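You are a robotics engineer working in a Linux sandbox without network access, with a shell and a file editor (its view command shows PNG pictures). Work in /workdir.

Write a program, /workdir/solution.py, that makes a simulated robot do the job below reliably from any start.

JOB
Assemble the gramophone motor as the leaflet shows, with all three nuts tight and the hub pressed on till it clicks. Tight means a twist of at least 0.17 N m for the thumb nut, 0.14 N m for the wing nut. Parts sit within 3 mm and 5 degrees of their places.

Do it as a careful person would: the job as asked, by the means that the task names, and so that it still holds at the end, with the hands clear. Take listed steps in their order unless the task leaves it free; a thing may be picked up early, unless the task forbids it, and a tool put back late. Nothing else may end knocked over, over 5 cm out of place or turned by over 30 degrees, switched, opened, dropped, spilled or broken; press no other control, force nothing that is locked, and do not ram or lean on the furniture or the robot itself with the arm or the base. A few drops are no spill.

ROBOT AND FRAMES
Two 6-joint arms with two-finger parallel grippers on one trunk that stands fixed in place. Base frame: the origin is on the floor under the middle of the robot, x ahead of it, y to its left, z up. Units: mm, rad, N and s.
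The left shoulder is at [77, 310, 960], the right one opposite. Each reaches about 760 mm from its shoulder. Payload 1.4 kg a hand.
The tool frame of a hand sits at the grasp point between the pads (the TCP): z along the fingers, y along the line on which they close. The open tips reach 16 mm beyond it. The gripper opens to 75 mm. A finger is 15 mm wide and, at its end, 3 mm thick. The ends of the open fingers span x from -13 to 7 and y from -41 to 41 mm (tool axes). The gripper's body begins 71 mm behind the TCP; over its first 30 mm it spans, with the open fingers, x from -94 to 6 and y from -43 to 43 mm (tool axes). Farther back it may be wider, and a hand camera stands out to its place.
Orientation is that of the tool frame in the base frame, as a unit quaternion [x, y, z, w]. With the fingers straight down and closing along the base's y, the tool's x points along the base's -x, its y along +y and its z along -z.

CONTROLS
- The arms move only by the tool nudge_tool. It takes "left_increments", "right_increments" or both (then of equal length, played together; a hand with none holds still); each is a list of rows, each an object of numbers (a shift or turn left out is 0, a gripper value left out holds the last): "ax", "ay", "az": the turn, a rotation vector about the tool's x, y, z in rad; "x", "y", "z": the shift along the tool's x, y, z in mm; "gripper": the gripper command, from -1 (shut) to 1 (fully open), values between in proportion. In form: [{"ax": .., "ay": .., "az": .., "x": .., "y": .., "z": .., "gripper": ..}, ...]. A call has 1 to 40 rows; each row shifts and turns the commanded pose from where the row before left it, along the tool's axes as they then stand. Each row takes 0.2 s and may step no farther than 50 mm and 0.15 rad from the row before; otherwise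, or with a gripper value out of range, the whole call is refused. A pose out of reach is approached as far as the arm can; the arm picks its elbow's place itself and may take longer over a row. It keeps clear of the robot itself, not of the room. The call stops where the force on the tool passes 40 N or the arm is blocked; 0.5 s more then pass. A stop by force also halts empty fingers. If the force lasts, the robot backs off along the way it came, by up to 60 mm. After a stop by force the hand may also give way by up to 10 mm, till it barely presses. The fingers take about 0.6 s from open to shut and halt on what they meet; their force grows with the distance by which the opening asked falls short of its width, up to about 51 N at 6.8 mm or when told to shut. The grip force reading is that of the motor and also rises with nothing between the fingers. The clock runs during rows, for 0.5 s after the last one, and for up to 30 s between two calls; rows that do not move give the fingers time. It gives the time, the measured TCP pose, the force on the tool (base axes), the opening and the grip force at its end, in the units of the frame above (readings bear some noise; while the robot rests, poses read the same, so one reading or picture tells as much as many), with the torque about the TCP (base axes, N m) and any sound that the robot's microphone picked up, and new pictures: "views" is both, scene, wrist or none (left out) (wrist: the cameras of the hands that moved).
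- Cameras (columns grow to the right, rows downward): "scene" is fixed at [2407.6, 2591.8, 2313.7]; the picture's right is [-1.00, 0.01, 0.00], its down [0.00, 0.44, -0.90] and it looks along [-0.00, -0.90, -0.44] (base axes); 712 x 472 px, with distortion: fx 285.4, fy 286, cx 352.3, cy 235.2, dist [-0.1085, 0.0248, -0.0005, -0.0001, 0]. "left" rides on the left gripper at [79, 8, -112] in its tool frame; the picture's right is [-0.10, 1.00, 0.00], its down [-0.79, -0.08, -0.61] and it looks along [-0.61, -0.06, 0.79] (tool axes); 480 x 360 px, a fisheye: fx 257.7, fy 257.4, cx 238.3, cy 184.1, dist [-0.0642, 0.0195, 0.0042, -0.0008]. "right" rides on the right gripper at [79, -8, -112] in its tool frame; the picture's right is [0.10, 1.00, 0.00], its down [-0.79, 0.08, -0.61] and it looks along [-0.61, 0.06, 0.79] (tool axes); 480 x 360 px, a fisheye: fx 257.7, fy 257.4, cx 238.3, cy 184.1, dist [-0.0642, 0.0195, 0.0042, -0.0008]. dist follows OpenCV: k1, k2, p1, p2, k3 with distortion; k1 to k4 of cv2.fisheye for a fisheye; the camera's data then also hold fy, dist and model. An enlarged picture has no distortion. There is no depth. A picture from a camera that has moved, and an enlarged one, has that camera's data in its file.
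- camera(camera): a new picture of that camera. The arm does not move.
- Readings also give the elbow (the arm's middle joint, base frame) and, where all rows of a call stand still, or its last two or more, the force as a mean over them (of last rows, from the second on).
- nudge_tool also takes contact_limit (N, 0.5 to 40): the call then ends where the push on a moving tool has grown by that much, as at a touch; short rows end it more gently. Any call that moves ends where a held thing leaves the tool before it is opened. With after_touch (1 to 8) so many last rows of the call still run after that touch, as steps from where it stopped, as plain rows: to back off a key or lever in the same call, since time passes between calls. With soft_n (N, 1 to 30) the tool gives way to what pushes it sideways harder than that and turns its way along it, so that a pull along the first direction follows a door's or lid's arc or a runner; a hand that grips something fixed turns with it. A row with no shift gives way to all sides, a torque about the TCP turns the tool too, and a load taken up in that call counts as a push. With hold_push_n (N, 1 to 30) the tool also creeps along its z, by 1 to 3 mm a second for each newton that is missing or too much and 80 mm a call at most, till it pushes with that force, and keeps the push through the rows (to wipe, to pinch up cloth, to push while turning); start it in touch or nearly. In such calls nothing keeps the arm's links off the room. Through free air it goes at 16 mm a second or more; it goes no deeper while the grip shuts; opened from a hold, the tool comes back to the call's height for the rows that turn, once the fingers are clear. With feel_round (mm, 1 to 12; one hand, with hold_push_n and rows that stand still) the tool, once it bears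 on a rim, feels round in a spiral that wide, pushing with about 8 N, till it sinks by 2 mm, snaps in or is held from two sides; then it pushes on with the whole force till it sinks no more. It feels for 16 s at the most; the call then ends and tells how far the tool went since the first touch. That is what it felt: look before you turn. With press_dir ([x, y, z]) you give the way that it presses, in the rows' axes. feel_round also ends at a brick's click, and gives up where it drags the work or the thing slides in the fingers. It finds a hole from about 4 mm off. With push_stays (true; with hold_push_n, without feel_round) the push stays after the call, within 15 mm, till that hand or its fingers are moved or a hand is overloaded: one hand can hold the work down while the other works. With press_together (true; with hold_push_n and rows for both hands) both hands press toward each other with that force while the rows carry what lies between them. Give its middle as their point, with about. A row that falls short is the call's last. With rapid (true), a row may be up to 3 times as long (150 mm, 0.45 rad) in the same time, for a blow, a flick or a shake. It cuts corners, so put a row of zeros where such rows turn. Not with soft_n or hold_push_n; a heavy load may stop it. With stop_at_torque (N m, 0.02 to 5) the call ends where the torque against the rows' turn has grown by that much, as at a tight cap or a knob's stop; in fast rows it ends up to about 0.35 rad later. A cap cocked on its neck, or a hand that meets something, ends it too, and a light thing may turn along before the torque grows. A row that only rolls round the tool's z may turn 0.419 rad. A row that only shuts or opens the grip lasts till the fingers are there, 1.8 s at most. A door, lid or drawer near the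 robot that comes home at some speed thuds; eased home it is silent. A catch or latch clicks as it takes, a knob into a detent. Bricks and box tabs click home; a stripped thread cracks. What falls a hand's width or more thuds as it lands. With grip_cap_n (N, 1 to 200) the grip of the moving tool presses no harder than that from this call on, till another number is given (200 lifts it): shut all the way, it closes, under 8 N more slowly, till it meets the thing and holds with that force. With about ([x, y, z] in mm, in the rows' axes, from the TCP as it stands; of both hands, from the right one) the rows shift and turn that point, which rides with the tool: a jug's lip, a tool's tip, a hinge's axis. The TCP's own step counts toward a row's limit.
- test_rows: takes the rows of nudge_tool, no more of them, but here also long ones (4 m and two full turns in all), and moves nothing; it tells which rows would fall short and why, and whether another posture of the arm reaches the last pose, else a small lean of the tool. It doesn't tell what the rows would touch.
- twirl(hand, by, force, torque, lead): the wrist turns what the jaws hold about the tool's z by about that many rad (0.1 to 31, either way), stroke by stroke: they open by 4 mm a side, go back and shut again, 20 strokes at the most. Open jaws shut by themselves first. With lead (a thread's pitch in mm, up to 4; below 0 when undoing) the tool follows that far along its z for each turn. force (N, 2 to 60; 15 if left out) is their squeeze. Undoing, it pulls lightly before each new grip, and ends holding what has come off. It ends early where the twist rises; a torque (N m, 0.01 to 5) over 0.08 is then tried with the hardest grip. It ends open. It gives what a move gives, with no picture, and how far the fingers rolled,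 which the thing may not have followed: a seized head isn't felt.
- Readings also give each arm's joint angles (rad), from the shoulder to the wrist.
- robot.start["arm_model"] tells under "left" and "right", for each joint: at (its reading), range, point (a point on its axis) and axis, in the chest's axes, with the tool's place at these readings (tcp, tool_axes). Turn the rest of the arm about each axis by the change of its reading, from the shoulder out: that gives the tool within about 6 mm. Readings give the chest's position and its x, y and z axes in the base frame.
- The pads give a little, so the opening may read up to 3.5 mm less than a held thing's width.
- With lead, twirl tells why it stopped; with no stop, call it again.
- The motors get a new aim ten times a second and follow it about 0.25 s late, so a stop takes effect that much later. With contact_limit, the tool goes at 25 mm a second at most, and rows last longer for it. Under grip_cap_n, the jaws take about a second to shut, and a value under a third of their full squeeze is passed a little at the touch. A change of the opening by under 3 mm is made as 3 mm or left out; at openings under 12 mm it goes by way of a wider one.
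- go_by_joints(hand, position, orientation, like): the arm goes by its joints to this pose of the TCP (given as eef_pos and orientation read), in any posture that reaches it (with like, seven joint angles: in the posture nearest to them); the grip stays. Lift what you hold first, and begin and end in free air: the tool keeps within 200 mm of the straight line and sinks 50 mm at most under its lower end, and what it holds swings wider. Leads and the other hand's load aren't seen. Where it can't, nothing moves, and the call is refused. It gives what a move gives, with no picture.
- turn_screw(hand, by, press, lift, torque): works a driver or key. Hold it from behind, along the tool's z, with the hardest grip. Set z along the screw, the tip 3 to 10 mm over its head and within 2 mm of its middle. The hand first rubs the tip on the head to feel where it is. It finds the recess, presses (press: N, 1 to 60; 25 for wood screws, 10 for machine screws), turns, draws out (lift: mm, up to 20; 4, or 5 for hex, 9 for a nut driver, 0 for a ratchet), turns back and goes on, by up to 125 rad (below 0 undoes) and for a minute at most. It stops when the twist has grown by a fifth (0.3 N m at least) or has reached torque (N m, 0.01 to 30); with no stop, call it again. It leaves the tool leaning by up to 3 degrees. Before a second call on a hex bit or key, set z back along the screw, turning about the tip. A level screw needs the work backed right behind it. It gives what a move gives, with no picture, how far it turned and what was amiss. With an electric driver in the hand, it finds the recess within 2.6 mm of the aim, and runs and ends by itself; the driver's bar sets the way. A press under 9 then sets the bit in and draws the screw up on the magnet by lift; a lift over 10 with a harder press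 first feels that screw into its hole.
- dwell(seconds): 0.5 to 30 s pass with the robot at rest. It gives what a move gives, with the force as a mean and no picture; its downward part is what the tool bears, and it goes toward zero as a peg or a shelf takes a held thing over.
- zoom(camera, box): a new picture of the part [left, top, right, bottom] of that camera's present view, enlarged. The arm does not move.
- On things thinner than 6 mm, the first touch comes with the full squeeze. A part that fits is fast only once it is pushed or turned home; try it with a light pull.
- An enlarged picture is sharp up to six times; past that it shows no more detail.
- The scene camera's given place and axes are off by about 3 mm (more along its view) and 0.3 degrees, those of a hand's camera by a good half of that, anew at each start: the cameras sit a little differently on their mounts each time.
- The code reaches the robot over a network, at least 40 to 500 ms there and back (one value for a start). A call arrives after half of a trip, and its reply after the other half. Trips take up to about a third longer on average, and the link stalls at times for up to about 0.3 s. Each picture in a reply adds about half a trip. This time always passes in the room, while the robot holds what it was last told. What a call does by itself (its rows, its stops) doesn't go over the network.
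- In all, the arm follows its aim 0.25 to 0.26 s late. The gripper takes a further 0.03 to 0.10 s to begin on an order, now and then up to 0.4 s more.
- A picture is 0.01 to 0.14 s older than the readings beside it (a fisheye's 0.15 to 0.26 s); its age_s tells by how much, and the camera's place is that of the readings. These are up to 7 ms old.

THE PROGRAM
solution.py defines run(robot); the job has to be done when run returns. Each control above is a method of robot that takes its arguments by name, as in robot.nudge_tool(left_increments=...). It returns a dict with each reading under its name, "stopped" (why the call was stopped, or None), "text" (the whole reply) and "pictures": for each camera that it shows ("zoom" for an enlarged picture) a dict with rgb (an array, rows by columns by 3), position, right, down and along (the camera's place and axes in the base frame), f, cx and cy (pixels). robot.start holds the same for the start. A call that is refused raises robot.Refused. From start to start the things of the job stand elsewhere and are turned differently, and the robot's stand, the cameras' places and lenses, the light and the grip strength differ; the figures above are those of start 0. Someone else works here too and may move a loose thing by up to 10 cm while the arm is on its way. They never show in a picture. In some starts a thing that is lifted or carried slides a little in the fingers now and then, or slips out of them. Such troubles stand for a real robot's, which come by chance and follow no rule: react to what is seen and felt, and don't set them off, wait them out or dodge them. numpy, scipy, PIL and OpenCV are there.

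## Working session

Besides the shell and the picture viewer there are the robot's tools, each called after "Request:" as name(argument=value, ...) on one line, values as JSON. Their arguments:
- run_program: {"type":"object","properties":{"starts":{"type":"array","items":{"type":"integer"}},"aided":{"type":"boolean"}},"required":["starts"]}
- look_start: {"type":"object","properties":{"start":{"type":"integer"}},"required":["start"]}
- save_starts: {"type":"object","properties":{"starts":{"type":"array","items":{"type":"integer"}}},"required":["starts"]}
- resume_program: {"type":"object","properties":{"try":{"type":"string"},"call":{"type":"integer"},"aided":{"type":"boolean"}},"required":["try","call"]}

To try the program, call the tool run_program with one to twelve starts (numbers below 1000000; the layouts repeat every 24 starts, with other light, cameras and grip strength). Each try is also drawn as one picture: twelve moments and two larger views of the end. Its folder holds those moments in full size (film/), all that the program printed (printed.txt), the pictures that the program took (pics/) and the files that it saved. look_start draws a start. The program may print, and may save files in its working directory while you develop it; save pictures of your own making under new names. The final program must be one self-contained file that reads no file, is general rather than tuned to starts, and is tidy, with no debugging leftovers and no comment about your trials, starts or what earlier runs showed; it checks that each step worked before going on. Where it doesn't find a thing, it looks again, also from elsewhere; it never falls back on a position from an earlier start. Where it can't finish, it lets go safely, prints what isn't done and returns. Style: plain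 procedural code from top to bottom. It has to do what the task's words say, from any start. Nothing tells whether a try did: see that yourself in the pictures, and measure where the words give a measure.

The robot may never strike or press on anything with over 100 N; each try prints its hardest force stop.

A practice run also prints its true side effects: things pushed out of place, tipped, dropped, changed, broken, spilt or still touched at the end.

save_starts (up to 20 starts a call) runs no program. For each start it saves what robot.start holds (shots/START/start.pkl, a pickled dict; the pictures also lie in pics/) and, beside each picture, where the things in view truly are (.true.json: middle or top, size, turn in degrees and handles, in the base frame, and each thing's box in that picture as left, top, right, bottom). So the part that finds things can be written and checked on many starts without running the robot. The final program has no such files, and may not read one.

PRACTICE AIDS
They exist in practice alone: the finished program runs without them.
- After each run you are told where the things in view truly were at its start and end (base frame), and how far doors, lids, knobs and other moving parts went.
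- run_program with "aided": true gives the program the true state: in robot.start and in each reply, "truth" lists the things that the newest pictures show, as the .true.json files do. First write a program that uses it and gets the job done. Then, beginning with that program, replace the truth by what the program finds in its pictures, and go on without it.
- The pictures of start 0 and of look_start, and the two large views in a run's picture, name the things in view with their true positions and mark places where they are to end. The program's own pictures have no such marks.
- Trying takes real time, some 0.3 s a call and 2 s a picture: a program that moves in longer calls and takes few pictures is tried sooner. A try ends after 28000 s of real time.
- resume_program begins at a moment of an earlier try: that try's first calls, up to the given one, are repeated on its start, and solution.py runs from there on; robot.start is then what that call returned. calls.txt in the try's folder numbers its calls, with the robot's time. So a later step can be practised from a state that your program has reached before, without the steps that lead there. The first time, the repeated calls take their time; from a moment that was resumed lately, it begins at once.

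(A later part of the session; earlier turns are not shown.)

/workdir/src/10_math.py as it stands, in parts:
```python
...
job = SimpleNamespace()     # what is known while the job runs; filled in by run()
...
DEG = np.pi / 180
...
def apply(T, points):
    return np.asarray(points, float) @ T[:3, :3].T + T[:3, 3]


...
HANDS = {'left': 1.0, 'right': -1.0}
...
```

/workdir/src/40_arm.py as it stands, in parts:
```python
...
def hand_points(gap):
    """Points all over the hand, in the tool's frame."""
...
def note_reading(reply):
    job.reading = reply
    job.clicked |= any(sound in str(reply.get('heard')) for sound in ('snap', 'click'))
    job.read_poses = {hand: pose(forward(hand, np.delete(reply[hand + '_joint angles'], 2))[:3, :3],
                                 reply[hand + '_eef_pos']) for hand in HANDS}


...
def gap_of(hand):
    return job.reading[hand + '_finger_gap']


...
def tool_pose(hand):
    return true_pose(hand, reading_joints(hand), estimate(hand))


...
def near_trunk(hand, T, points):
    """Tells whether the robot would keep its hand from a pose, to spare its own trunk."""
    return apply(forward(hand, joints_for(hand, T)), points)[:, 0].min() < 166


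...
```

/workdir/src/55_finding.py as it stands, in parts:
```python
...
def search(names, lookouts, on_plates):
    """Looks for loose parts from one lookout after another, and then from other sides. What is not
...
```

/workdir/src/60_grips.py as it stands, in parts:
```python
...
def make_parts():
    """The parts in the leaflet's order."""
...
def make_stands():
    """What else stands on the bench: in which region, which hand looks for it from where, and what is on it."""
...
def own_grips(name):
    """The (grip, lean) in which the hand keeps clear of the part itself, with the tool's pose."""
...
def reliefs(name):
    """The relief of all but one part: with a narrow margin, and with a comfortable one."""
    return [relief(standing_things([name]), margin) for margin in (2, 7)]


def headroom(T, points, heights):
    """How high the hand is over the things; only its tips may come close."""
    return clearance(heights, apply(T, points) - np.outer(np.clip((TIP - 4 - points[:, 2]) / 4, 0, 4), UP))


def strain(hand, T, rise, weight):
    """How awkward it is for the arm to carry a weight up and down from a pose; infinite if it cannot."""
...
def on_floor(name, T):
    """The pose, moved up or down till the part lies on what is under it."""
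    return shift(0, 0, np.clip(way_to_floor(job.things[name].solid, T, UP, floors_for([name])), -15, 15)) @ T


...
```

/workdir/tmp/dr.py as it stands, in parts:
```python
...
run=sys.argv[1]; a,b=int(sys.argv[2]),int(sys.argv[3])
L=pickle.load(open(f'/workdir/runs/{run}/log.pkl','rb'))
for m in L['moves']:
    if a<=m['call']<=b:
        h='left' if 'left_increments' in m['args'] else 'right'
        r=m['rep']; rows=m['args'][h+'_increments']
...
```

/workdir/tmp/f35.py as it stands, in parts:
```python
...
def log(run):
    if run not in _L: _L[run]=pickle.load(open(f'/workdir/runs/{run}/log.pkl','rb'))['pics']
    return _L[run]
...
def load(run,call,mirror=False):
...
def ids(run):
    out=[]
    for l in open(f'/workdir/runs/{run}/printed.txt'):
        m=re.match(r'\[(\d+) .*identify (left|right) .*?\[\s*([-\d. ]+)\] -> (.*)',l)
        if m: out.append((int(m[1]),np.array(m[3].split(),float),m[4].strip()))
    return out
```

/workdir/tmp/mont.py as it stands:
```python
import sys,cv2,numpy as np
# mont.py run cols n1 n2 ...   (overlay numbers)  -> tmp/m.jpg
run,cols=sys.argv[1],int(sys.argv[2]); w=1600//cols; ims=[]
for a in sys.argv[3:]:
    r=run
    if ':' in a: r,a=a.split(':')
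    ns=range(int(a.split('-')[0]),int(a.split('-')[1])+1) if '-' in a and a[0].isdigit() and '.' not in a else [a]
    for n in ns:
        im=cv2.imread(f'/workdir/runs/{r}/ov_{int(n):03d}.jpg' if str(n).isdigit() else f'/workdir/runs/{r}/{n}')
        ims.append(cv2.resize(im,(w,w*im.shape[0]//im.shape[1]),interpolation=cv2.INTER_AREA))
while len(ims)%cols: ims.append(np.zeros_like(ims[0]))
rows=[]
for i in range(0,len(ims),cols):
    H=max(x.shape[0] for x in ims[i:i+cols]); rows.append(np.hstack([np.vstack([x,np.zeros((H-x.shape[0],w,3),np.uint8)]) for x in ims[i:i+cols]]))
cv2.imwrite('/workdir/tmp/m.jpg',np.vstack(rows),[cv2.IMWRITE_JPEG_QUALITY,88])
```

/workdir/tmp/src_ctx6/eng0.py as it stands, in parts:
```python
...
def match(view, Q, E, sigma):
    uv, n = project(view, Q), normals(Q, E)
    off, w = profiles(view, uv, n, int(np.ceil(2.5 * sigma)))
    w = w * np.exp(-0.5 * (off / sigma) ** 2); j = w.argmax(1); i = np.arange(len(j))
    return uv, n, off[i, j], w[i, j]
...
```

```bash
cd /workdir && cat > tmp/st.py <<'E'
exec(open('/workdir/tmp/dev.py').read())
def state(run,tag):
    f=glob.glob(f'/workdir/runs/{run}/state_*{tag}.pkl')[0]
    vars(job).update(pickle.load(open(f,'rb')))
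    fresh = {**make_parts(), **make_stands()}
    for n, t in fresh.items():
        t.pose, t.fixed = job.things[n].pose, job.things[n].fixed
        if hasattr(t, 'load'): t.load = job.things[n].load
    job.things.update(fresh)
def lean_of(T): return round(np.degrees(np.arctan2(-T[2,0],-T[2,2])))
def show(n,mv):
    if mv is None: return 'NONE'
    return f'{mv.hand[0]}{mv.cost:.1f}w{mv.width:.0f}({lean_of(mv.start@mv.grip)},{lean_of(mv.goal@mv.grip)})'+('S' if mv.rest is not None else '')
E
cat > tmp/p54.py <<'E'
exec(open('/workdir/tmp/st.py').read())
for run in ('037_start54','037_start55'):
    state(run,'right_thumb_nut'); name='pawl'; thing=job.things[name]; maps=reliefs(name)
    T=on_floor(name,thing.pose); print(T.round(2))
    for number,lean,G in own_grips(name):
        grip=thing.grips[number]; tool=T@G
        st=-tool[2,2]
        if st<np.cos(40*DEG) or abs(tool[2,1])>0.6: continue
        pts=hand_points(grip.width+12)
        lift=max(0,0.5-headroom(tool,pts,maps[0]))
        print(number,lean_of(tool),'x',tool[:2,0].round(1),'lift',round(lift,1),'allowed',round(grip.bite*st+6*abs(tool[2,0])-2.5,1),[(round(strain(h,tool,45,0.1),1),near_trunk(h,tool,pts)) for h in HANDS])
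E
python3 tmp/p54.py | grep -v "(inf, [A-Za-z._]*), (inf" | sed 's/np.float64//g; s/np.//g'
```

```text
[[  -0.23    0.01   -0.97 -152.14]
 [   0.97   -0.11   -0.23   -7.5 ]
 [  -0.11   -0.99    0.01   -6.36]
 [   0.      0.      0.      1.  ]]
2 -36 x [-0.8 -0.1] lift 70.2 allowed 4.2 [((0.5), False_), (inf, False_)]
2 -31 x [-0.8 -0.1] lift 53.7 allowed 4.0 [((0.5), False_), (inf, False_)]
2 -26 x [-0.9 -0.2] lift 36.2 allowed 3.7 [((0.4), False_), (inf, False_)]
2 -21 x [-0.9 -0.2] lift 9.8 allowed 3.3 [((0.4), False_), ((0.7), False_)]
2 -16 x [-0.9 -0.2] lift 7.7 allowed 2.9 [((0.4), False_), ((0.5), False_)]
2 -11 x [-1.  -0.2] lift 5.8 allowed 2.5 [((0.3), False_), ((0.4), False_)]
2 -6 x [-1.  -0.2] lift 4.7 allowed 2.1 [((0.3), False_), ((0.3), False_)]
2 -1 x [-1.  -0.2] lift 2.7 allowed 1.6 [((0.3), False_), ((0.3), False_)]
2 4 x [-1.  -0.2] lift 2.6 allowed 1.9 [((0.3), False_), ((0.3), False_)]
2 9 x [-1.  -0.2] lift 3.0 allowed 2.4 [((0.3), False_), ((0.3), False_)]
2 14 x [-0.9 -0.2] lift 3.5 allowed 2.8 [((0.4), True_), ((0.3), True_)]
2 19 x [-0.9 -0.3] lift 3.9 allowed 3.2 [((0.4), True_), ((0.3), True_)]
2 24 x [-0.9 -0.3] lift 4.2 allowed 3.6 [((0.4), True_), ((0.3), True_)]
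2 29 x [-0.8 -0.3] lift 4.5 allowed 3.9 [((0.5), True_), ((0.3), True_)]
2 34 x [-0.8 -0.3] lift 4.8 allowed 4.1 [((0.5), True_), ((0.3), True_)]
2 39 x [-0.7 -0.2] lift 5.0 allowed 4.3 [((0.6), True_), ((0.4), True_)]
3 -39 x [0.7 0.2] lift 13.6 allowed 4.3 [((0.8), True_), (inf, True_)]
3 -34 x [0.8 0.3] lift 5.1 allowed 4.1 [((0.8), True_), (inf, True_)]
3 -29 x [0.8 0.3] lift 4.8 allowed 3.9 [((0.8), True_), (inf, True_)]
3 -24 x [0.9 0.3] lift 4.4 allowed 3.6 [((0.8), True_), (inf, True_)]
3 -19 x [0.9 0.3] lift 4.0 allowed 3.2 [((0.8), True_), (inf, True_)]
3 -14 x [0.9 0.2] lift 3.6 allowed 2.8 [((0.8), True_), (inf, True_)]
3 -9 x [1.  0.2] lift 3.1 allowed 2.4 [((0.9), False_), (inf, False_)]
3 -4 x [1.  0.2] lift 2.6 allowed 1.9 [((1.0), False_), (inf, False_)]
3 1 x [1.  0.2] lift 2.2 allowed 1.6 [((1.2), False_), (inf, False_)]
3 6 x [1.  0.2] lift 2.7 allowed 2.1 [((1.6), False_), (inf, False_)]
3 11 x [1.  0.2] lift 3.2 allowed 2.5 [((3.2), False_), (inf, False_)]
6 -7 x [ 0.2 -1. ] lift 5.4 allowed 1.2 [(inf, False_), ((0.3), False_)]
6 -2 x [ 0.2 -1. ] lift 5.9 allowed 0.7 [(inf, False_), ((0.3), False_)]
6 3 x [ 0.2 -1. ] lift 6.5 allowed 0.9 [(inf, False_), ((0.3), False_)]
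6 8 x [ 0.2 -1. ] lift 7.0 allowed 1.3 [(inf, False_), ((0.3), False_)]
6 13 x [ 0.2 -0.9] lift 7.5 allowed 1.8 [(inf, False_), ((0.3), False_)]
6 18 x [ 0.2 -0.9] lift 8.1 allowed 2.2 [(inf, False_), ((0.3), False_)]
6 23 x [ 0.2 -0.9] lift 8.6 allowed 2.6 [(inf, False_), ((0.4), False_)]
6 28 x [ 0.2 -0.9] lift 9.1 allowed 3.0 [(inf, False_), ((0.4), False_)]
6 33 x [ 0.2 -0.8] lift 9.6 allowed 3.3 [(inf, False_), ((0.4), False_)]
6 38 x [ 0.2 -0.8] lift 10.1 allowed 3.6 [(inf, False_), ((0.5), False_)]
6 -32 x [ 0.2 -0.8] lift 1.9 allowed 3.2 [(inf, False_), ((1.3), False_)]
6 -27 x [ 0.2 -0.9] lift 3.5 allowed 2.9 [(inf, False_), ((0.5), False_)]
6 -22 x [ 0.2 -0.9] lift 4.0 allowed 2.5 [(inf, False_), ((0.4), False_)]
6 -17 x [ 0.2 -0.9] lift 4.4 allowed 2.1 [(inf, False_), ((0.4), False_)]
6 -12 x [ 0.2 -1. ] lift 4.9 allowed 1.6 [(inf, False_), ((0.4), False_)]
7 -38 x [-0.2  0.8] lift 18.3 allowed 3.6 [(inf, False_), ((1.5), False_)]
7 -33 x [-0.2  0.8] lift 11.9 allowed 3.3 [(inf, False_), ((1.5), False_)]
7 -28 x [-0.2  0.9] lift 11.1 allowed 3.0 [(inf, False_), ((1.6), False_)]
7 -23 x [-0.2  0.9] lift 11.3 allowed 2.6 [((2.4), False_), ((1.8), False_)]
7 -18 x [-0.2  0.9] lift 10.7 allowed 2.2 [((0.4), False_), ((2.3), False_)]
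7 -13 x [-0.2  0.9] lift 10.0 allowed 1.8 [((0.4), False_), (inf, False_)]
7 -8 x [-0.2  1. ] lift 9.3 allowed 1.3 [((0.3), False_), (inf, False_)]
7 -3 x [-0.2  1. ] lift 8.6 allowed 0.9 [((0.3), False_), (inf, False_)]
7 2 x [-0.2  1. ] lift 7.9 allowed 0.7 [((0.2), False_), (inf, False_)]
7 7 x [-0.2  1. ] lift 7.1 allowed 1.2 [((0.2), False_), (inf, False_)]
7 12 x [-0.2  1. ] lift 6.4 allowed 1.6 [((0.2), False_), (inf, False_)]
7 17 x [-0.2  0.9] lift 5.7 allowed 2.1 [((0.2), False_), (inf, False_)]
7 22 x [-0.2  0.9] lift 5.0 allowed 2.5 [((0.2), False_), (inf, False_)]
7 27 x [-0.2  0.9] lift 4.3 allowed 2.9 [((0.2), False_), (inf, False_)]
7 32 x [-0.2  0.8] lift 3.6 allowed 3.2 [((0.2), False_), (inf, False_)]
7 37 x [-0.2  0.8] lift 3.0 allowed 3.5 [((0.2), False_), (inf, False_)]
8 -7 x [ 0.2 -1. ] lift 0.7 allowed 1.2 [(inf, False_), ((0.3), False_)]
8 -2 x [ 0.2 -1. ] lift 0.2 allowed 0.7 [(inf, False_), ((0.3), False_)]
8 3 x [ 0.2 -1. ] lift 0.3 allowed 0.9 [(inf, False_), ((0.3), False_)]
8 8 x [ 0.2 -1. ] lift 0.8 allowed 1.3 [(inf, False_), ((0.3), False_)]
8 13 x [ 0.2 -0.9] lift 1.3 allowed 1.8 [(inf, False_), ((0.3), False_)]
8 18 x [ 0.2 -0.9] lift 3.0 allowed 2.2 [(inf, False_), ((0.3), False_)]
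8 23 x [ 0.2 -0.9] lift 3.8 allowed 2.6 [(inf, False_), ((0.4), False_)]
8 28 x [ 0.2 -0.9] lift 4.7 allowed 3.0 [(inf, False_), ((0.4), False_)]
8 33 x [ 0.2 -0.8] lift 5.6 allowed 3.3 [(inf, False_), ((0.4), False_)]
8 38 x [ 0.2 -0.8] lift 6.6 allowed 3.6 [(inf, False_), ((0.5), False_)]
8 -27 x [ 0.2 -0.9] lift 2.6 allowed 2.9 [(inf, False_), ((0.6), False_)]
8 -22 x [ 0.2 -0.9] lift 2.2 allowed 2.5 [(inf, False_), ((0.5), False_)]
8 -17 x [ 0.2 -0.9] lift 1.7 allowed 2.1 [(inf, False_), ((0.4), False_)]
8 -12 x [ 0.2 -1. ] lift 1.2 allowed 1.6 [(inf, False_), ((0.4), False_)]
9 -38 x [-0.2  0.8] lift 20.2 allowed 3.6 [(inf, False_), ((1.8), False_)]
9 -33 x [-0.2  0.8] lift 13.4 allowed 3.3 [(inf, False_), ((1.9), False_)]
9 -28 x [-0.2  0.9] lift 12.2 allowed 3.0 [(inf, False_), ((2.2), False_)]
9 -23 x [-0.2  0.9] lift 10.9 allowed 2.6 [((0.8), False_), ((2.8), False_)]
9 -18 x [-0.2  0.9] lift 9.6 allowed 2.2 [((0.4), False_), (inf, False_)]
9 -13 x [-0.2  0.9] lift 8.3 allowed 1.8 [((0.3), False_), (inf, False_)]
9 -8 x [-0.2  1. ] lift 7.1 allowed 1.3 [((0.3), False_), (inf, False_)]
9 -3 x [-0.2  1. ] lift 5.8 allowed 0.9 [((0.2), False_), (inf, False_)]
9 2 x [-0.2  1. ] lift 3.2 allowed 0.7 [((0.2), False_), (inf, False_)]
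9 7 x [-0.2  1. ] lift 1.8 allowed 1.2 [((0.2), False_), (inf, False_)]
9 12 x [-0.2  1. ] lift 1.1 allowed 1.6 [((0.2), False_), (inf, False_)]
9 17 x [-0.2  0.9] lift 1.6 allowed 2.1 [((0.2), False_), (inf, False_)]
9 22 x [-0.2  0.9] lift 2.0 allowed 2.5 [((0.2), False_), (inf, False_)]
9 27 x [-0.2  0.9] lift 2.3 allowed 2.9 [((0.2), False_), (inf, False_)]
9 32 x [-0.2  0.8] lift 2.7 allowed 3.2 [((0.2), False_), (inf, False_)]
9 37 x [-0.2  0.8] lift 3.0 allowed 3.5 [((0.2), False_), (inf, False_)]
[[   0.2    -0.03   -0.98 -148.69]
 [   0.97   -0.11    0.2    48.44]
 [  -0.11   -0.99    0.     -6.58]
 [   0.      0.      0.      1.  ]]
2 -30 x [-0.8  0.2] lift 78.2 allowed 3.9 [((0.8), False_), (inf, False_)]
2 -25 x [-0.9  0.2] lift 62.2 allowed 3.6 [((0.4), False_), ((1.1), False_)]
2 -20 x [-0.9  0.2] lift 40.5 allowed 3.3 [((0.4), False_), ((0.6), False_)]
2 -15 x [-0.9  0.2] lift 14.5 allowed 2.9 [((0.3), False_), ((0.5), False_)]
2 -10 x [-1.   0.2] lift 13.8 allowed 2.5 [((0.3), False_), ((0.5), False_)]
2 -5 x [-1.   0.2] lift 13.1 allowed 2.0 [((0.3), False_), ((0.4), False_)]
2 0 x [-1.   0.2] lift 14.4 allowed 1.5 [((0.3), False_), ((0.4), False_)]
2 5 x [-1.   0.2] lift 13.8 allowed 2.0 [((0.2), False_), ((0.4), False_)]
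2 10 x [-1.   0.2] lift 13.2 allowed 2.4 [((0.2), False_), ((0.4), False_)]
2 15 x [-1.   0.2] lift 12.6 allowed 2.9 [((0.2), False_), ((0.4), False_)]
2 20 x [-0.9  0.1] lift 11.9 allowed 3.3 [((0.2), True_), ((0.5), True_)]
2 25 x [-0.9  0.1] lift 11.3 allowed 3.6 [((0.2), True_), ((0.5), True_)]
2 30 x [-0.9  0.1] lift 10.6 allowed 3.9 [((0.2), True_), ((0.5), True_)]
2 35 x [-0.8  0.1] lift 9.9 allowed 4.2 [((0.3), True_), ((0.6), True_)]
3 -35 x [ 0.8 -0.1] lift 10.2 allowed 4.2 [(inf, True_), ((0.9), True_)]
3 -30 x [ 0.9 -0.1] lift 10.9 allowed 3.9 [(inf, True_), ((0.9), True_)]
3 -25 x [ 0.9 -0.1] lift 11.5 allowed 3.6 [(inf, True_), ((0.9), True_)]
3 -20 x [ 0.9 -0.1] lift 12.1 allowed 3.3 [(inf, True_), ((0.9), True_)]
3 -15 x [ 1.  -0.2] lift 12.7 allowed 2.9 [(inf, False_), ((0.9), False_)]
3 -10 x [ 1.  -0.2] lift 13.3 allowed 2.4 [(inf, False_), ((1.0), False_)]
3 -5 x [ 1.  -0.2] lift 13.8 allowed 2.0 [(inf, False_), ((1.1), False_)]
3 0 x [ 1.  -0.2] lift 9.0 allowed 1.5 [(inf, False_), ((1.3), False_)]
3 5 x [ 1.  -0.2] lift 9.5 allowed 2.0 [(inf, False_), ((1.7), False_)]
3 10 x [ 1.  -0.2] lift 10.1 allowed 2.5 [(inf, False_), ((2.8), False_)]
6 -6 x [-0.2 -1. ] lift 10.9 allowed 1.2 [(inf, False_), ((0.3), False_)]
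6 -1 x [-0.2 -1. ] lift 10.4 allowed 0.6 [(inf, False_), ((0.3), False_)]
6 4 x [-0.2 -1. ] lift 10.6 allowed 0.9 [(inf, False_), ((0.3), False_)]
6 9 x [-0.2 -1. ] lift 11.1 allowed 1.4 [(inf, False_), ((0.2), False_)]
6 14 x [-0.2 -1. ] lift 11.6 allowed 1.8 [(inf, False_), ((0.2), False_)]
6 19 x [-0.2 -0.9] lift 12.0 allowed 2.3 [(inf, False_), ((0.2), False_)]
6 24 x [-0.2 -0.9] lift 12.4 allowed 2.6 [(inf, False_), ((0.2), False_)]
6 29 x [-0.2 -0.9] lift 12.7 allowed 3.0 [(inf, False_), ((0.2), False_)]
6 34 x [-0.2 -0.8] lift 13.1 allowed 3.3 [(inf, False_), ((0.2), False_)]
6 39 x [-0.2 -0.8] lift 13.3 allowed 3.6 [(inf, False_), ((0.2), False_)]
6 -36 x [-0.2 -0.8] lift 14.5 allowed 3.5 [((2.3), False_), (inf, False_)]
6 -31 x [-0.2 -0.8] lift 13.2 allowed 3.2 [((3.2), False_), (inf, False_)]
6 -16 x [-0.2 -0.9] lift 11.9 allowed 2.1 [(inf, False_), ((0.6), False_)]
6 -11 x [-0.2 -1. ] lift 11.5 allowed 1.6 [(inf, False_), ((0.4), False_)]
7 -34 x [0.2 0.8] lift 13.3 allowed 3.3 [((1.0), False_), (inf, False_)]
7 -29 x [0.2 0.9] lift 13.0 allowed 3.0 [((0.5), False_), (inf, False_)]
7 -24 x [0.2 0.9] lift 12.6 allowed 2.6 [((0.4), False_), (inf, False_)]
7 -19 x [0.2 0.9] lift 12.1 allowed 2.3 [((0.3), False_), (inf, False_)]
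7 -14 x [0.2 1. ] lift 11.7 allowed 1.8 [((0.3), False_), (inf, False_)]
7 -9 x [0.2 1. ] lift 11.2 allowed 1.4 [((0.3), False_), (inf, False_)]
7 -4 x [0.2 1. ] lift 10.6 allowed 0.9 [((0.3), False_), (inf, False_)]
7 1 x [0.2 1. ] lift 10.4 allowed 0.6 [((0.3), False_), (inf, False_)]
7 6 x [0.2 1. ] lift 10.9 allowed 1.2 [((0.3), False_), (inf, False_)]
7 11 x [0.2 1. ] lift 11.4 allowed 1.6 [((0.3), False_), (inf, False_)]
7 16 x [0.2 0.9] lift 11.8 allowed 2.1 [((0.3), False_), (inf, False_)]
7 21 x [0.2 0.9] lift 12.2 allowed 2.5 [((0.3), False_), (inf, False_)]
7 26 x [0.2 0.9] lift 12.6 allowed 2.9 [((0.3), False_), (inf, False_)]
7 31 x [0.2 0.8] lift 12.9 allowed 3.2 [((0.4), False_), (inf, False_)]
7 36 x [0.2 0.8] lift 13.2 allowed 3.5 [((0.4), False_), (inf, False_)]
8 -6 x [-0.2 -1. ] lift 12.8 allowed 1.2 [(inf, False_), ((0.4), False_)]
8 -1 x [-0.2 -1. ] lift 12.2 allowed 0.6 [(inf, False_), ((0.3), False_)]
8 4 x [-0.2 -1. ] lift 12.4 allowed 0.9 [(inf, False_), ((0.3), False_)]
8 9 x [-0.2 -1. ] lift 12.9 allowed 1.4 [(inf, False_), ((0.3), False_)]
8 14 x [-0.2 -1. ] lift 13.4 allowed 1.8 [(inf, False_), ((0.2), False_)]
8 19 x [-0.2 -0.9] lift 13.8 allowed 2.3 [(inf, False_), ((0.2), False_)]
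8 24 x [-0.2 -0.9] lift 14.2 allowed 2.6 [(inf, False_), ((0.2), False_)]
8 29 x [-0.2 -0.9] lift 14.6 allowed 3.0 [(inf, False_), ((0.2), False_)]
8 34 x [-0.2 -0.8] lift 14.9 allowed 3.3 [(inf, False_), ((0.2), False_)]
8 39 x [-0.2 -0.8] lift 15.2 allowed 3.6 [(inf, False_), ((0.2), False_)]
8 -36 x [-0.2 -0.8] lift 16.3 allowed 3.5 [((1.6), False_), (inf, False_)]
8 -31 x [-0.2 -0.8] lift 15.0 allowed 3.2 [((1.8), False_), (inf, False_)]
8 -26 x [-0.2 -0.9] lift 14.7 allowed 2.9 [((2.3), False_), (inf, False_)]
8 -16 x [-0.2 -0.9] lift 13.8 allowed 2.1 [(inf, False_), ((1.4), False_)]
8 -11 x [-0.2 -1. ] lift 13.3 allowed 1.6 [(inf, False_), ((0.5), False_)]
9 -39 x [0.2 0.8] lift 20.3 allowed 3.6 [((2.7), False_), (inf, False_)]
9 -34 x [0.2 0.8] lift 15.2 allowed 3.3 [((0.6), False_), (inf, False_)]
9 -29 x [0.2 0.9] lift 14.8 allowed 3.0 [((0.4), False_), (inf, False_)]
9 -24 x [0.2 0.9] lift 14.4 allowed 2.6 [((0.4), False_), (inf, False_)]
9 -19 x [0.2 0.9] lift 14.0 allowed 2.3 [((0.3), False_), (inf, False_)]
9 -14 x [0.2 1. ] lift 13.5 allowed 1.8 [((0.3), False_), (inf, False_)]
9 -9 x [0.2 1. ] lift 13.0 allowed 1.4 [((0.3), False_), (inf, False_)]
9 -4 x [0.2 1. ] lift 12.5 allowed 0.9 [((0.3), False_), (inf, False_)]
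9 1 x [0.2 1. ] lift 12.2 allowed 0.6 [((0.3), False_), (inf, False_)]
9 6 x [0.2 1. ] lift 12.7 allowed 1.2 [((0.3), False_), (inf, False_)]
9 11 x [0.2 1. ] lift 13.2 allowed 1.6 [((0.3), False_), (inf, False_)]
9 16 x [0.2 0.9] lift 13.6 allowed 2.1 [((0.3), False_), (inf, False_)]
9 21 x [0.2 0.9] lift 14.1 allowed 2.5 [((0.3), False_), (inf, False_)]
9 26 x [0.2 0.9] lift 14.4 allowed 2.9 [((0.4), False_), (inf, False_)]
9 31 x [0.2 0.8] lift 14.8 allowed 3.2 [((0.4), False_), (inf, False_)]
9 36 x [0.2 0.8] lift 15.0 allowed 3.5 [((0.4), False_), (inf, False_)]
```

```bash
cd /workdir && cat > tmp/g <<'E'
#!/bin/bash
# g RUN from to pattern [width]
tmp/f $1 $2 $3 400 | grep -E "$4" | sed -E 's/ t=[0-9]+//; s/identify (left|right) \[[^]]*\] \[[^]]*\]/id \1/; s/TRUE \[[^]]*\] //; s/ +/ /g' | cut -c1-${5:-170}
E
chmod +x tmp/g; tmp/g 037_start54 508 600 "PLAN|identify|took|held"; echo; tmp/g 037_start63 433 510 "PLAN|identify|took|held"
```

```text
[508] PLAN wing nut left cost 4.5 leans 39 -50 from [-97.5 80.67 8.42] to SEAT
[510] ov171 id left -> True (wing nut merit 0.50 score 0.53 [-93.3 87.1 7.3] head 104 tilt 91 d [-1. -1. 1.] yaw -80.0 tilt 90)
[510] took wing nut False gap 62.3 grip force 0.1
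[510] PLAN wing nut left cost 12.2 leans 6 -1 from [-93.27 87.08 7.84] to [-81. 250.5 7.9] head 111 tilt 90 
[512] ov172 id left -> True (wing nut merit 0.53 score 0.57 [-95.1 88.2 8.3] head 88 tilt 88 d [1. -2. -0.] yaw -80.0 tilt 90)
[517] took wing nut True gap 11.3 grip force 56.0
[519] ov174 held wing nut True score 0.62 moved [1. -0.5 -0.2 -6.3 -3.1 -0.8] gap 11.3 [-81.5 252.6 40.2] head 138 tilt 96 d [2. -3. -1.] yaw -70.0 tilt 92
[524] PLAN wing nut left cost 5.1 leans 40 -50 from [-81. 250.5 7.9] to SEAT
[526] ov175 id left -> True (wing nut merit 0.53 score 0.56 [-78.1 251.9 7.2] head 115 tilt 91 d [-1. -1. 1.] yaw -70.0 tilt 90)
[536] took wing nut False gap 55.6 grip force 0.0
[536] PLAN wing nut left cost 12.3 leans 6 -1 from [-79.07 252.76 8.05] to [-99. -10.5 7.9] head 81 tilt 90 
[538] ov177 id left -> True (wing nut merit 0.57 score 0.60 [-99.8 235.7 7.6] head 5 tilt 88 d [1. -1. 0.] yaw -2.0 tilt 90)
[538] took wing nut False gap 31.7 grip force 0.1
[538] PLAN wing nut left cost 12.3 leans -10 14 from [-99.77 235.66 8.11] to [-99. -10.5 7.9] head 81 tilt 90 
[540] ov178 id left -> True (wing nut merit 0.45 score 0.49 [-101.5 235.4 6. ] head 5 tilt 89 d [2. -0. 2.] yaw -2.0 tilt 90)
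[546] took wing nut True gap 11.3 grip force 56.1
[548] ov180 held wing nut True score 0.60 moved [0.4 0.4 -3.4 3.4 0.3 -0.4] gap 11.3 [-100.1 -6.9 43.6] head 58 tilt 86 d [2. -0. 0.] yaw -97.0 tilt 89
[553] PLAN wing nut left cost 5.1 leans 40 -50 from [-99. -10.5 7.9] to SEAT
[555] ov181 id left -> True (wing nut merit 0.53 score 0.56 [-96. -9.9 8.3] head 82 tilt 90 d [-0. -0. -0.] yaw -97.0 tilt 90)
[565] took wing nut False gap 56.0 grip force 0.2
[565] PLAN wing nut right cost 12.2 leans 9 16 from [-95.71 -8.3 7.97] to [-99. -10.5 7.9] head 51 tilt 90 
[568] ov183 id right -> True (wing nut merit 0.53 score 0.60 [-74. -18.9 11.4] head -163 tilt 88 d [3. 1. -0.] yaw 9.0 tilt 90)
[568] took wing nut False gap 32.2 grip force 0.2
[568] PLAN wing nut left cost 13.1 leans 32 1 from [-74.01 -18.89 11.41] to [-81. 250.5 7.9] head 51 tilt 90 
[571] ov184 id left -> True (wing nut merit 0.54 score 0.61 [-73.3 -18. 12.2] head -168 tilt 89 d [2. 0. -1.] yaw 9.0 tilt 90)
[577] took wing nut True gap 11.0 grip force 55.6
[579] ov186 held wing nut True score 0.61 moved [-0.4 -0.2 -0.1 -1.7 -0.1 0.3] gap 11.0 [-81.2 253.5 41.1] head 35 tilt 87 d [1. 1. -2.] yaw 51.0 tilt 90
[584] PLAN wing nut left cost 5.2 leans 40 -50 from [-81. 250.5 7.9] to SEAT
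[586] ov187 id left -> True (wing nut merit 0.54 score 0.60 [-77.6 251.8 7.3] head 53 tilt 91 d [1. 0. 1.] yaw 51.0 tilt 90)
[594] took wing nut True gap 40.7 grip force 56.2
[596] ov189 held wing nut True score 0.59 moved [-0.5 -0. -0.4 -1.1 0. 1. ] gap 40.7 [-0.9 51.8 125. ] head -151 tilt 0 d [1. -1. -1.] yaw -61.0 tilt 1

[433] PLAN wing nut right cost 10.4 leans 5 5 from [-137.02 -50.19 6.93] to [-99. 43.5 7.9] head -129 tilt 90 
[436] ov137 id right -> True (wing nut merit 0.51 score 0.57 [-136.1 -47.2 7.9] head 65 tilt 90 d [3. -1. 0.] yaw 65.0 tilt 90)
[436] took wing nut False gap 62.2 grip force 0.0
[436] PLAN wing nut left cost 12.8 leans 13 -14 from [-136.11 -47.21 8.39] to [-81. 304.5 7.9] head 81 tilt 90 
[439] ov138 id left -> True (wing nut merit 0.51 score 0.54 [-132.9 -45.6 8.9] head 75 tilt 88 d [-0. -2. -1.] yaw 65.0 tilt 90)
[444] took wing nut True gap 11.2 grip force 50.3
[446] ov140 held wing nut True score 0.61 moved [0.1 0.1 0.1 0. 0. 0.3] gap 11.2 [-83.5 305.1 42.7] head 77 tilt 89 d [0. 1. -3.] yaw -99.0 tilt 91
[451] PLAN wing nut left cost 5.2 leans 45 -45 from [-81. 304.5 7.9] to SEAT
[453] ov141 id left -> True (wing nut merit 0.45 score 0.54 [-80.7 300.5 7.4] head -105 tilt 92 d [-1. 2. 1.] yaw -99.0 tilt 90)
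[453] took wing nut False gap 61.2 grip force 0.1
[453] PLAN wing nut left cost 12.8 leans -11 14 from [-80.67 300.49 7.91] to [-99. 43.5 7.9] head 81 tilt 90 
[455] ov142 id left -> True (wing nut merit 0.33 score 0.46 [-82.2 301.1 1.3] head -98 tilt 90 d [0. 1. 7.] yaw -99.0 tilt 90)
[465] took wing nut False gap 25.0 grip force 0.1
[465] PLAN wing nut left cost 12.7 leans 6 -14 from [-82.93 300.21 8.06] to [-81. 304.5 7.9] head 81 tilt 90 
[467] ov144 id left -> True (wing nut merit 0.44 score 0.60 [-83.4 307.6 7.9] head -178 tilt 123 d [-1. -1. -1.] yaw -86.0 tilt 122)
[467] took wing nut False gap 31.0 grip force 0.0
[467] PLAN wing nut left cost 10.0 leans 23 -10 from [-83.35 307.61 7.93] to [-81. 304.5 7.9] head 81 tilt 90 
[469] ov145 id left -> True (wing nut merit 0.36 score 0.57 [-84.2 306.6 7.1] head -0 tilt 121 d [0. 0. -0.] yaw -86.0 tilt 122)
[474] took wing nut True gap 40.8 grip force 50.1
[476] ov147 held wing nut True score 0.63 moved [-0.6 0.4 -0.2 1.2 -0.3 0.1] gap 40.8 [-83. 303.8 42.8] head 82 tilt 90 d [2. -1. -1.] yaw -98.0 tilt 90
[481] PLAN wing nut left cost 5.2 leans 45 -45 from [-81. 304.5 7.9] to SEAT
[483] ov148 id left -> True (wing nut merit 0.55 score 0.59 [-80.9 306.7 7.4] head 83 tilt 90 d [-0. 0. 1.] yaw -98.0 tilt 90)
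[491] took wing nut True gap 40.7 grip force 50.1
[493] ov150 held wing nut True score 0.53 moved [1.7 0.3 -0.6 -0.7 -2. -0.4] gap 40.7 [-0.9 50.7 129.1] head -150 tilt 2 d [-0. -1. -0.] yaw 120.0 tilt 3
```

```bash
cd /workdir && tmp/f 037_start54 526 536 150; tmp/f 037_start54 556 565 150; tmp/f 037_start54 587 594 150; python3 tmp/mont.py 037_start54 4 175 176 181 182 187 188 037_start63:141 037_start63:142 037_start63:143 037_start63:144 037_start63:148 037_start63:149
```

```text
[526 t=1190] ov175 identify left ['wing nut'] [-81. 250.5 7.9] -> True (wing nut merit 0.53 score 0.56 [-78.1 251.9 7.2] head 115 tilt 91 TRUE [-79. 2
[528 t=1193] ov176 refit left wing nut score 0.59/507 moved [-0.9 0.9 0.8 -0.7 0.4 -0.8] [-79.1 252.8 8.1] head 112 tilt 90 TRUE [-79. 251. 8.] d [0. 
[529 t=1195] steer drop 0.0 miss [-1.3 0.6 -4.2 -0.3 0.9 -0.3] z 25.2 slack 4.6 Fz 6.6
[530 t=1196] steer drop 0.0 miss [-3.9 -0.5 -4. -0. 1.1 0.2] z 25.0 slack 7.8 Fz 6.9
[531 t=1197] steer drop 0.0 miss [-5.4 -0.1 -3.6 0. 1.2 0. ] z 24.6 slack 10.5 Fz 7.6
[532 t=1198] steer drop 0.0 miss [-5.8 -0.3 -3.4 0. 1.3 -0.1] z 24.4 slack 13.2 Fz 10.9
[536 t=1205] took wing nut False gap 55.6 grip force 0.0
[536 t=1205] PLAN wing nut left cost 12.3 leans 6 -1 from [-79.07 252.76 8.05] to [-99. -10.5 7.9] head 81 tilt 90 
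[557 t=1263] ov182 refit left wing nut score 0.54/508 moved [0.3 1.6 0.2 -0.4 -0.3 0. ] [-95.7 -8.3 8.5] head 83 tilt 90 TRUE [-96. -10. 8.] d [-0. -2
[558 t=1265] steer drop 0.0 miss [-0.4 1.2 -3.5 -0.2 0.1 0.3] z 25.0 slack 3.3 Fz 2.9
[559 t=1266] steer drop 0.0 miss [-2.3 2.4 -4. 0.7 0.6 0. ] z 25.4 slack 6.6 Fz 5.7
[560 t=1267] steer drop 0.0 miss [-2.4 3.7 -3.8 0.8 0.8 -0. ] z 25.2 slack 9.6 Fz 6.5
[561 t=1269] steer drop 0.0 miss [-3.4 3.2 -3.4 0.5 0.5 -0.1] z 24.8 slack 12.1 Fz 7.3
[565 t=1276] took wing nut False gap 56.0 grip force 0.2
[565 t=1276] PLAN wing nut right cost 12.2 leans 9 16 from [-95.71 -8.3 7.97] to [-99. -10.5 7.9] head 51 tilt 90 
[588 t=1341] ov188 refit left wing nut score 0.56/503 moved [-0.6 -1.8 0.2 0.1 0.3 -0.2] [-78.2 250.1 7.6] head 51 tilt 90 TRUE [-77. 252. 8.] d [1. 2
[589 t=1343] steer drop 0.0 miss [-2.2 -5.2 -3.5 -0.2 0.2 -0.8] z 23.9 slack 3.4 Fz 5.9
[590 t=1344] steer drop 0.0 miss [-3.7 -1. -3.1 -0.2 0.8 0.2] z 23.6 slack 5.9 Fz 7.4
[591 t=1345] steer drop 0.0 miss [-3.7 -0.8 -3. -0. 1.1 0.1] z 23.5 slack 8.3 Fz 7.1
[592 t=1346] steer drop 0.0 miss [-3.8 -0.9 -2.9 0. 1. 0.1] z 23.4 slack 10.5 Fz 8.9
[594 t=1350] took wing nut True gap 40.7 grip force 56.2
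```

View /workdir/tmp/m.jpg

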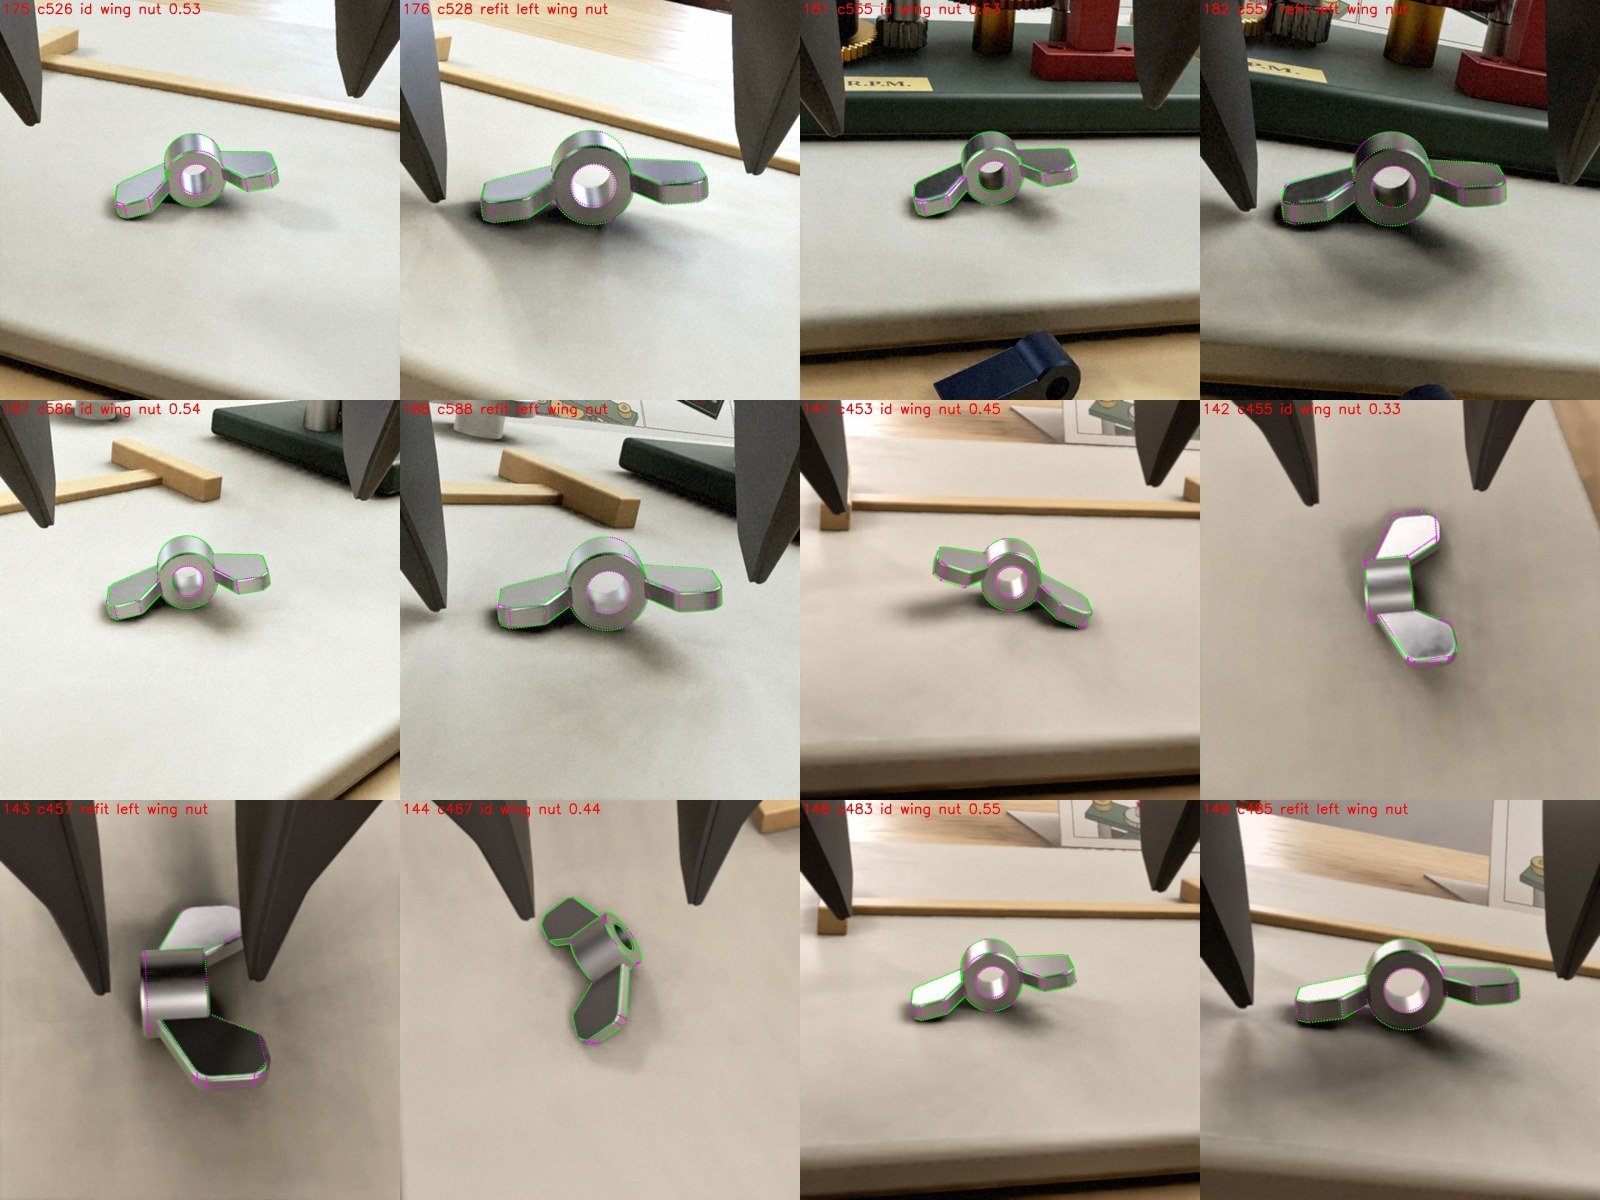

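```bash
cd /workdir && cat > tmp/w1.py <<'E'
exec(open('/workdir/tmp/st.py').read())
import re
for s in (49,50,51,54,55,56,57,61,63,66,68,69):
    run=f'037_start{s}'; state(run,'survey')
    L=pickle.load(open(f'/workdir/runs/{run}/log.pkl','rb')); M={m['call']:m for m in L['moves']}
    lines=open(f'/workdir/runs/{run}/printed.txt').read().split('\n')
    last=None
    for l in lines:
        m=re.match(r'\[(\d+) ',l)
        if 'steer drop 0.0' in l: last=(int(m[1]),l)
        if 'refit' in l: ref=l; last=None
        if 'took wing nut' in l and last:
            c,ll=last; r=M[c]['rep']; h='left' if 'left_increments' in M[c]['args'] else 'right'
            job.clicked=False; note_reading(r); T=tool_pose(h); P=hand_points(gap_of(h)); W=apply(T,P)
            tips=P[:,2]>10; cam=P[:,0]>60
            print(s,c,h[0],'True' in l,'lean',lean_of(T),'slant',round(np.degrees(np.arcsin(T[2,1]))),'gap',gap_of(h),'tips %.1f cam %.1f rest %.1f'%(W[tips,2].min(),W[cam,2].min(),W[~tips&~cam&(P[:,2]<-30),2].min()),re.sub(' +',' ',ll[ll.index('miss'):]),re.search(r' d (\[.*?\])',ref)[1])
            last=None
E
python3 tmp/w1.py
```

```text
49 497 r False lean 21 slant 1 gap 25.1 tips 13.3 cam 92.8 rest 57.7 miss [ 4.9 -1.5 -14.4 0.1 -1. 0.9] z 30.7 slack 58.9 Fz -0.2 [ 2.  2. -2.]
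49 510 l True lean 2 slant -2 gap 25.1 tips -3.2 cam 112.4 rest 44.4 miss [ 0.7 0.8 0.6 -0.1 0.1 -0. ] z 13.5 slack -1.2 Fz 0.8 [ 1. -0.  1.]
49 527 l True lean 46 slant -16 gap 55.7 tips 0.9 cam 24.7 rest 29.4 miss [-5.4 0.2 -3.5 -0.2 1.1 0.2] z 24.1 slack 11.9 Fz 0.5 [ 0. -0. -0.]
50 435 l False lean 30 slant -1 gap 35.8 tips 114.7 cam 176.1 rest 156.3 miss [-0.6 -2. 0.8 -0.3 -0.3 0.3] z 131.8 slack -7.8 Fz -0.5 [ 2.  1. -1.]
50 454 l True lean 14 slant 0 gap 25.9 tips 8.1 cam 103.6 rest 54.7 miss [-0.3 -0.1 0.1 0.2 -0.1 -0.1] z 25.2 slack -1.4 Fz 1.3 [ 1. -1.  1.]
50 471 l True lean 46 slant -17 gap 55.7 tips 1.2 cam 24.4 rest 29.0 miss [-3.9 3.2 -4.3 0.8 1.1 -0.3] z 24.9 slack 15.3 Fz 2.8 [ 1. -3. -0.]
51 447 l False lean 40 slant 0 gap 35.1 tips 115.4 cam 152.4 rest 152.2 miss [ 1. -0.4 0.5 -0.4 -0.1 0.1] z 131.6 slack -5.3 Fz -0.7 [-1. -3. -1.]
51 464 l True lean -5 slant 0 gap 25.0 tips 7.4 cam 133.5 rest 50.8 miss [ 1.1 -0.2 0.1 -0.6 -0.1 0.2] z 23.9 slack 0.2 Fz 0.3 [ 2. -0.  2.]
51 481 l True lean 46 slant -16 gap 56.2 tips 1.0 cam 24.0 rest 29.2 miss [-3.8 0.7 -3.4 -0.1 1.2 0.2] z 24.3 slack 11.8 Fz 5.0 [ 1.  1. -1.]
54 498 l False lean 35 slant 0 gap 35.3 tips 115.0 cam 163.7 rest 154.1 miss [ 0.6 0.5 0.3 -0. -0.4 0.2] z 131.6 slack -4.9 Fz -0.6 [-2.  1. -1.]
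54 515 l True lean 2 slant -3 gap 25.4 tips 8.7 cam 123.8 rest 56.0 miss [ 0.9 -1.2 0.8 -0.6 -0.1 0.3] z 25.6 slack -1.4 Fz -1.3 [ 2. -1. -0.]
54 532 l False lean 42 slant -17 gap 55.8 tips 0.3 cam 34.3 rest 30.7 miss [-5.8 -0.3 -3.4 0. 1.3 -0.1] z 24.4 slack 13.2 Fz 10.9 [ 0. -2. -0.]
54 544 l True lean -9 slant -1 gap 25.6 tips 6.3 cam 138.0 rest 45.6 miss [ 0.6 -0.3 -0.9 -0.1 -0.1 0.1] z 23.4 slack 0.6 Fz -0.8 [1. 0. 4.]
54 561 l False lean 41 slant -17 gap 55.6 tips 0.5 cam 36.9 rest 31.5 miss [-3.4 3.2 -3.4 0.5 0.5 -0.1] z 24.8 slack 12.1 Fz 7.3 [-0. -2. -0.]
54 575 l True lean 34 slant 1 gap 25.9 tips 10.7 cam 62.9 rest 50.5 miss [ 1. -0.9 0.5 0.1 -0.3 0. ] z 27.5 slack -1.2 Fz -0.3 [ 2. -1. -1.]
54 592 l True lean 41 slant -16 gap 55.4 tips -0.3 cam 35.2 rest 30.9 miss [-3.8 -0.9 -2.9 0. 1. 0.1] z 23.4 slack 10.5 Fz 8.9 [1. 2. 0.]
55 589 r True lean 46 slant 15 gap 55.9 tips 2.2 cam 25.4 rest 30.7 miss [-1.6 -3.7 -4.7 -1.1 0.7 -0.1] z 25.2 slack 18.5 Fz 3.1 [ 2. -1. -1.]
56 475 l True lean 46 slant -16 gap 55.8 tips -0.4 cam 23.9 rest 28.0 miss [-4.5 3. -4.1 0.9 0.9 0.1] z 23.0 slack 14.3 Fz 4.4 [4. 0. 1.]
57 418 r False lean 21 slant 0 gap 9.3 tips 109.1 cam 190.5 rest 154.1 miss [-0. 0.2 -0.5 0.2 -0.2 0. ] z 126.2 slack -3.3 Fz 1.1 [ 2.  0. -0.]
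57 446 r True lean 9 slant 0 gap 25.2 tips 10.0 cam 113.6 rest 57.4 miss [-0.1 0.2 -0.9 -0.2 0.2 0.3] z 26.8 slack 0.7 Fz 0.1 [2. 0. 0.]
57 464 l True lean 46 slant -16 gap 55.8 tips 0.5 cam 24.6 rest 28.8 miss [-2.6 3.5 -4.1 0.7 0.8 0.2] z 24.1 slack 14.9 Fz 3.4 [2. 0. 1.]
61 442 r False lean 35 slant 0 gap 36.0 tips 117.0 cam 166.0 rest 156.2 miss [-0.2 0.8 -0.8 0.2 0.2 0.4] z 133.7 slack -4.9 Fz -0.5 [ 1. -1. -2.]
61 460 l True lean -7 slant -1 gap 25.8 tips 7.9 cam 136.6 rest 49.6 miss [ 0.1 0.5 0.1 -0.3 0.2 -0.1] z 24.8 slack -2.4 Fz -0.9 [ 2. -1.  1.]
61 477 l True lean 47 slant -16 gap 55.5 tips 0.4 cam 21.4 rest 28.2 miss [-5.5 0.2 -3.7 0.4 1.2 0.2] z 23.4 slack 12.8 Fz 6.1 [0. 2. 1.]
63 421 l False lean 15 slant 0 gap 35.6 tips 114.8 cam 206.8 rest 161.0 miss [-0.4 0.2 0.3 -0.1 -0.4 0.1] z 131.9 slack -4.5 Fz 0.8 [ 0.  2. -1.]
63 442 l True lean 7 slant 2 gap 25.4 tips 11.6 cam 118.3 rest 58.8 miss [ 0.2 0.6 -0.8 0.3 0.1 0. ] z 28.7 slack 2.0 Fz 0.4 [ 0. -2. -2.]
63 447 l False lean -14 slant 0 gap 11.2 tips 15.4 cam 153.0 rest 50.0 miss [ 0.2 -0.8 -1.5 -0.1 0.6 -0.1] z 32.6 slack 1.3 Fz 0.0 [ 0. -2. -2.]
63 461 l False lean -6 slant -1 gap 25.3 tips 3.5 cam 131.7 rest 45.3 miss [ 1.6 -1.3 -2.4 -0.4 -0.4 0.3] z 20.3 slack 9.8 Fz 7.3 [1. 2. 8.]
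63 472 l True lean 21 slant -1 gap 56.0 tips 2.5 cam 83.9 rest 47.1 miss [ 1.1 0.9 -1.1 0.2 -0.3 0.3] z 20.2 slack 0.6 Fz 0.4 [-1. -1.  0.]
63 489 l True lean 46 slant -16 gap 55.7 tips 0.5 cam 23.4 rest 28.5 miss [-5. -0.4 -3.7 0.1 1.2 0. ] z 23.8 slack 13.1 Fz 1.4 [-1.  2.  0.]
66 448 l False lean 25 slant 0 gap 35.3 tips 94.1 cam 165.0 rest 137.4 miss [ 0.4 0.1 5.3 -0.2 -0.3 0.2] z 111.1 slack 0.9 Fz -2.1 [ 2. -1.  0.]
66 462 l True lean 14 slant -1 gap 25.3 tips 10.1 cam 105.5 rest 56.5 miss [-1.1 1. -0.6 0.1 0.2 -0.1] z 27.5 slack 0.5 Fz 0.1 [ 2. -2. -1.]
66 479 l False lean 41 slant -17 gap 56.0 tips 1.8 cam 36.7 rest 32.3 miss [-3.2 3.5 -4.2 0.9 0.8 -0. ] z 26.1 slack 13.7 Fz 5.1 [-2. -1. -1.]
66 499 l True lean 10 slant 0 gap 56.2 tips 5.8 cam 108.4 rest 53.0 miss [ 0.2 1.2 1.4 -0.5 0. 0.2] z 22.8 slack -2.4 Fz -0.1 [-1. -0. -1.]
68 422 l False lean 46 slant 0 gap 35.3 tips 115.5 cam 138.8 rest 149.1 miss [-2.1 -0.6 -0.1 -0.1 0. 0.1] z 131.0 slack -9.0 Fz -0.7 [-1. -1. -1.]
68 443 r False lean 25 slant 13 gap 25.2 tips 24.7 cam 93.9 rest 64.1 miss [ 13. -3. -30.8 -0.6 -1.6 -0.5] z 44.8 slack 128.8 Fz 0.8 [ 2. -0. -1.]
68 458 r True lean 8 slant 17 gap 25.9 tips -7.4 cam 91.9 rest 34.0 miss [-0.6 -0.9 -1.7 -0.5 0. -0.1] z 13.2 slack 7.5 Fz 9.3 [-2. -0.  2.]
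68 475 r True lean 46 slant -16 gap 55.6 tips 2.0 cam 24.9 rest 30.0 miss [-3.7 -3. -4.2 -0.8 0.9 0.1] z 25.3 slack 17.5 Fz 4.3 [-1.  0. -1.]
69 473 r True lean -6 slant -1 gap 56.0 tips -8.4 cam 119.3 rest 34.0 miss [-0.2 -1.3 -0.4 -0.2 0. -0.2] z 8.7 slack 1.7 Fz 1.4 [2. 2. 0.]
69 491 l True lean 45 slant -16 gap 55.8 tips 0.6 cam 25.7 rest 29.3 miss [-2.6 1.6 -2.9 0.4 0.3 -0.2] z 24.0 slack 12.1 Fz 3.0 [ 0.  2. -1.]
```

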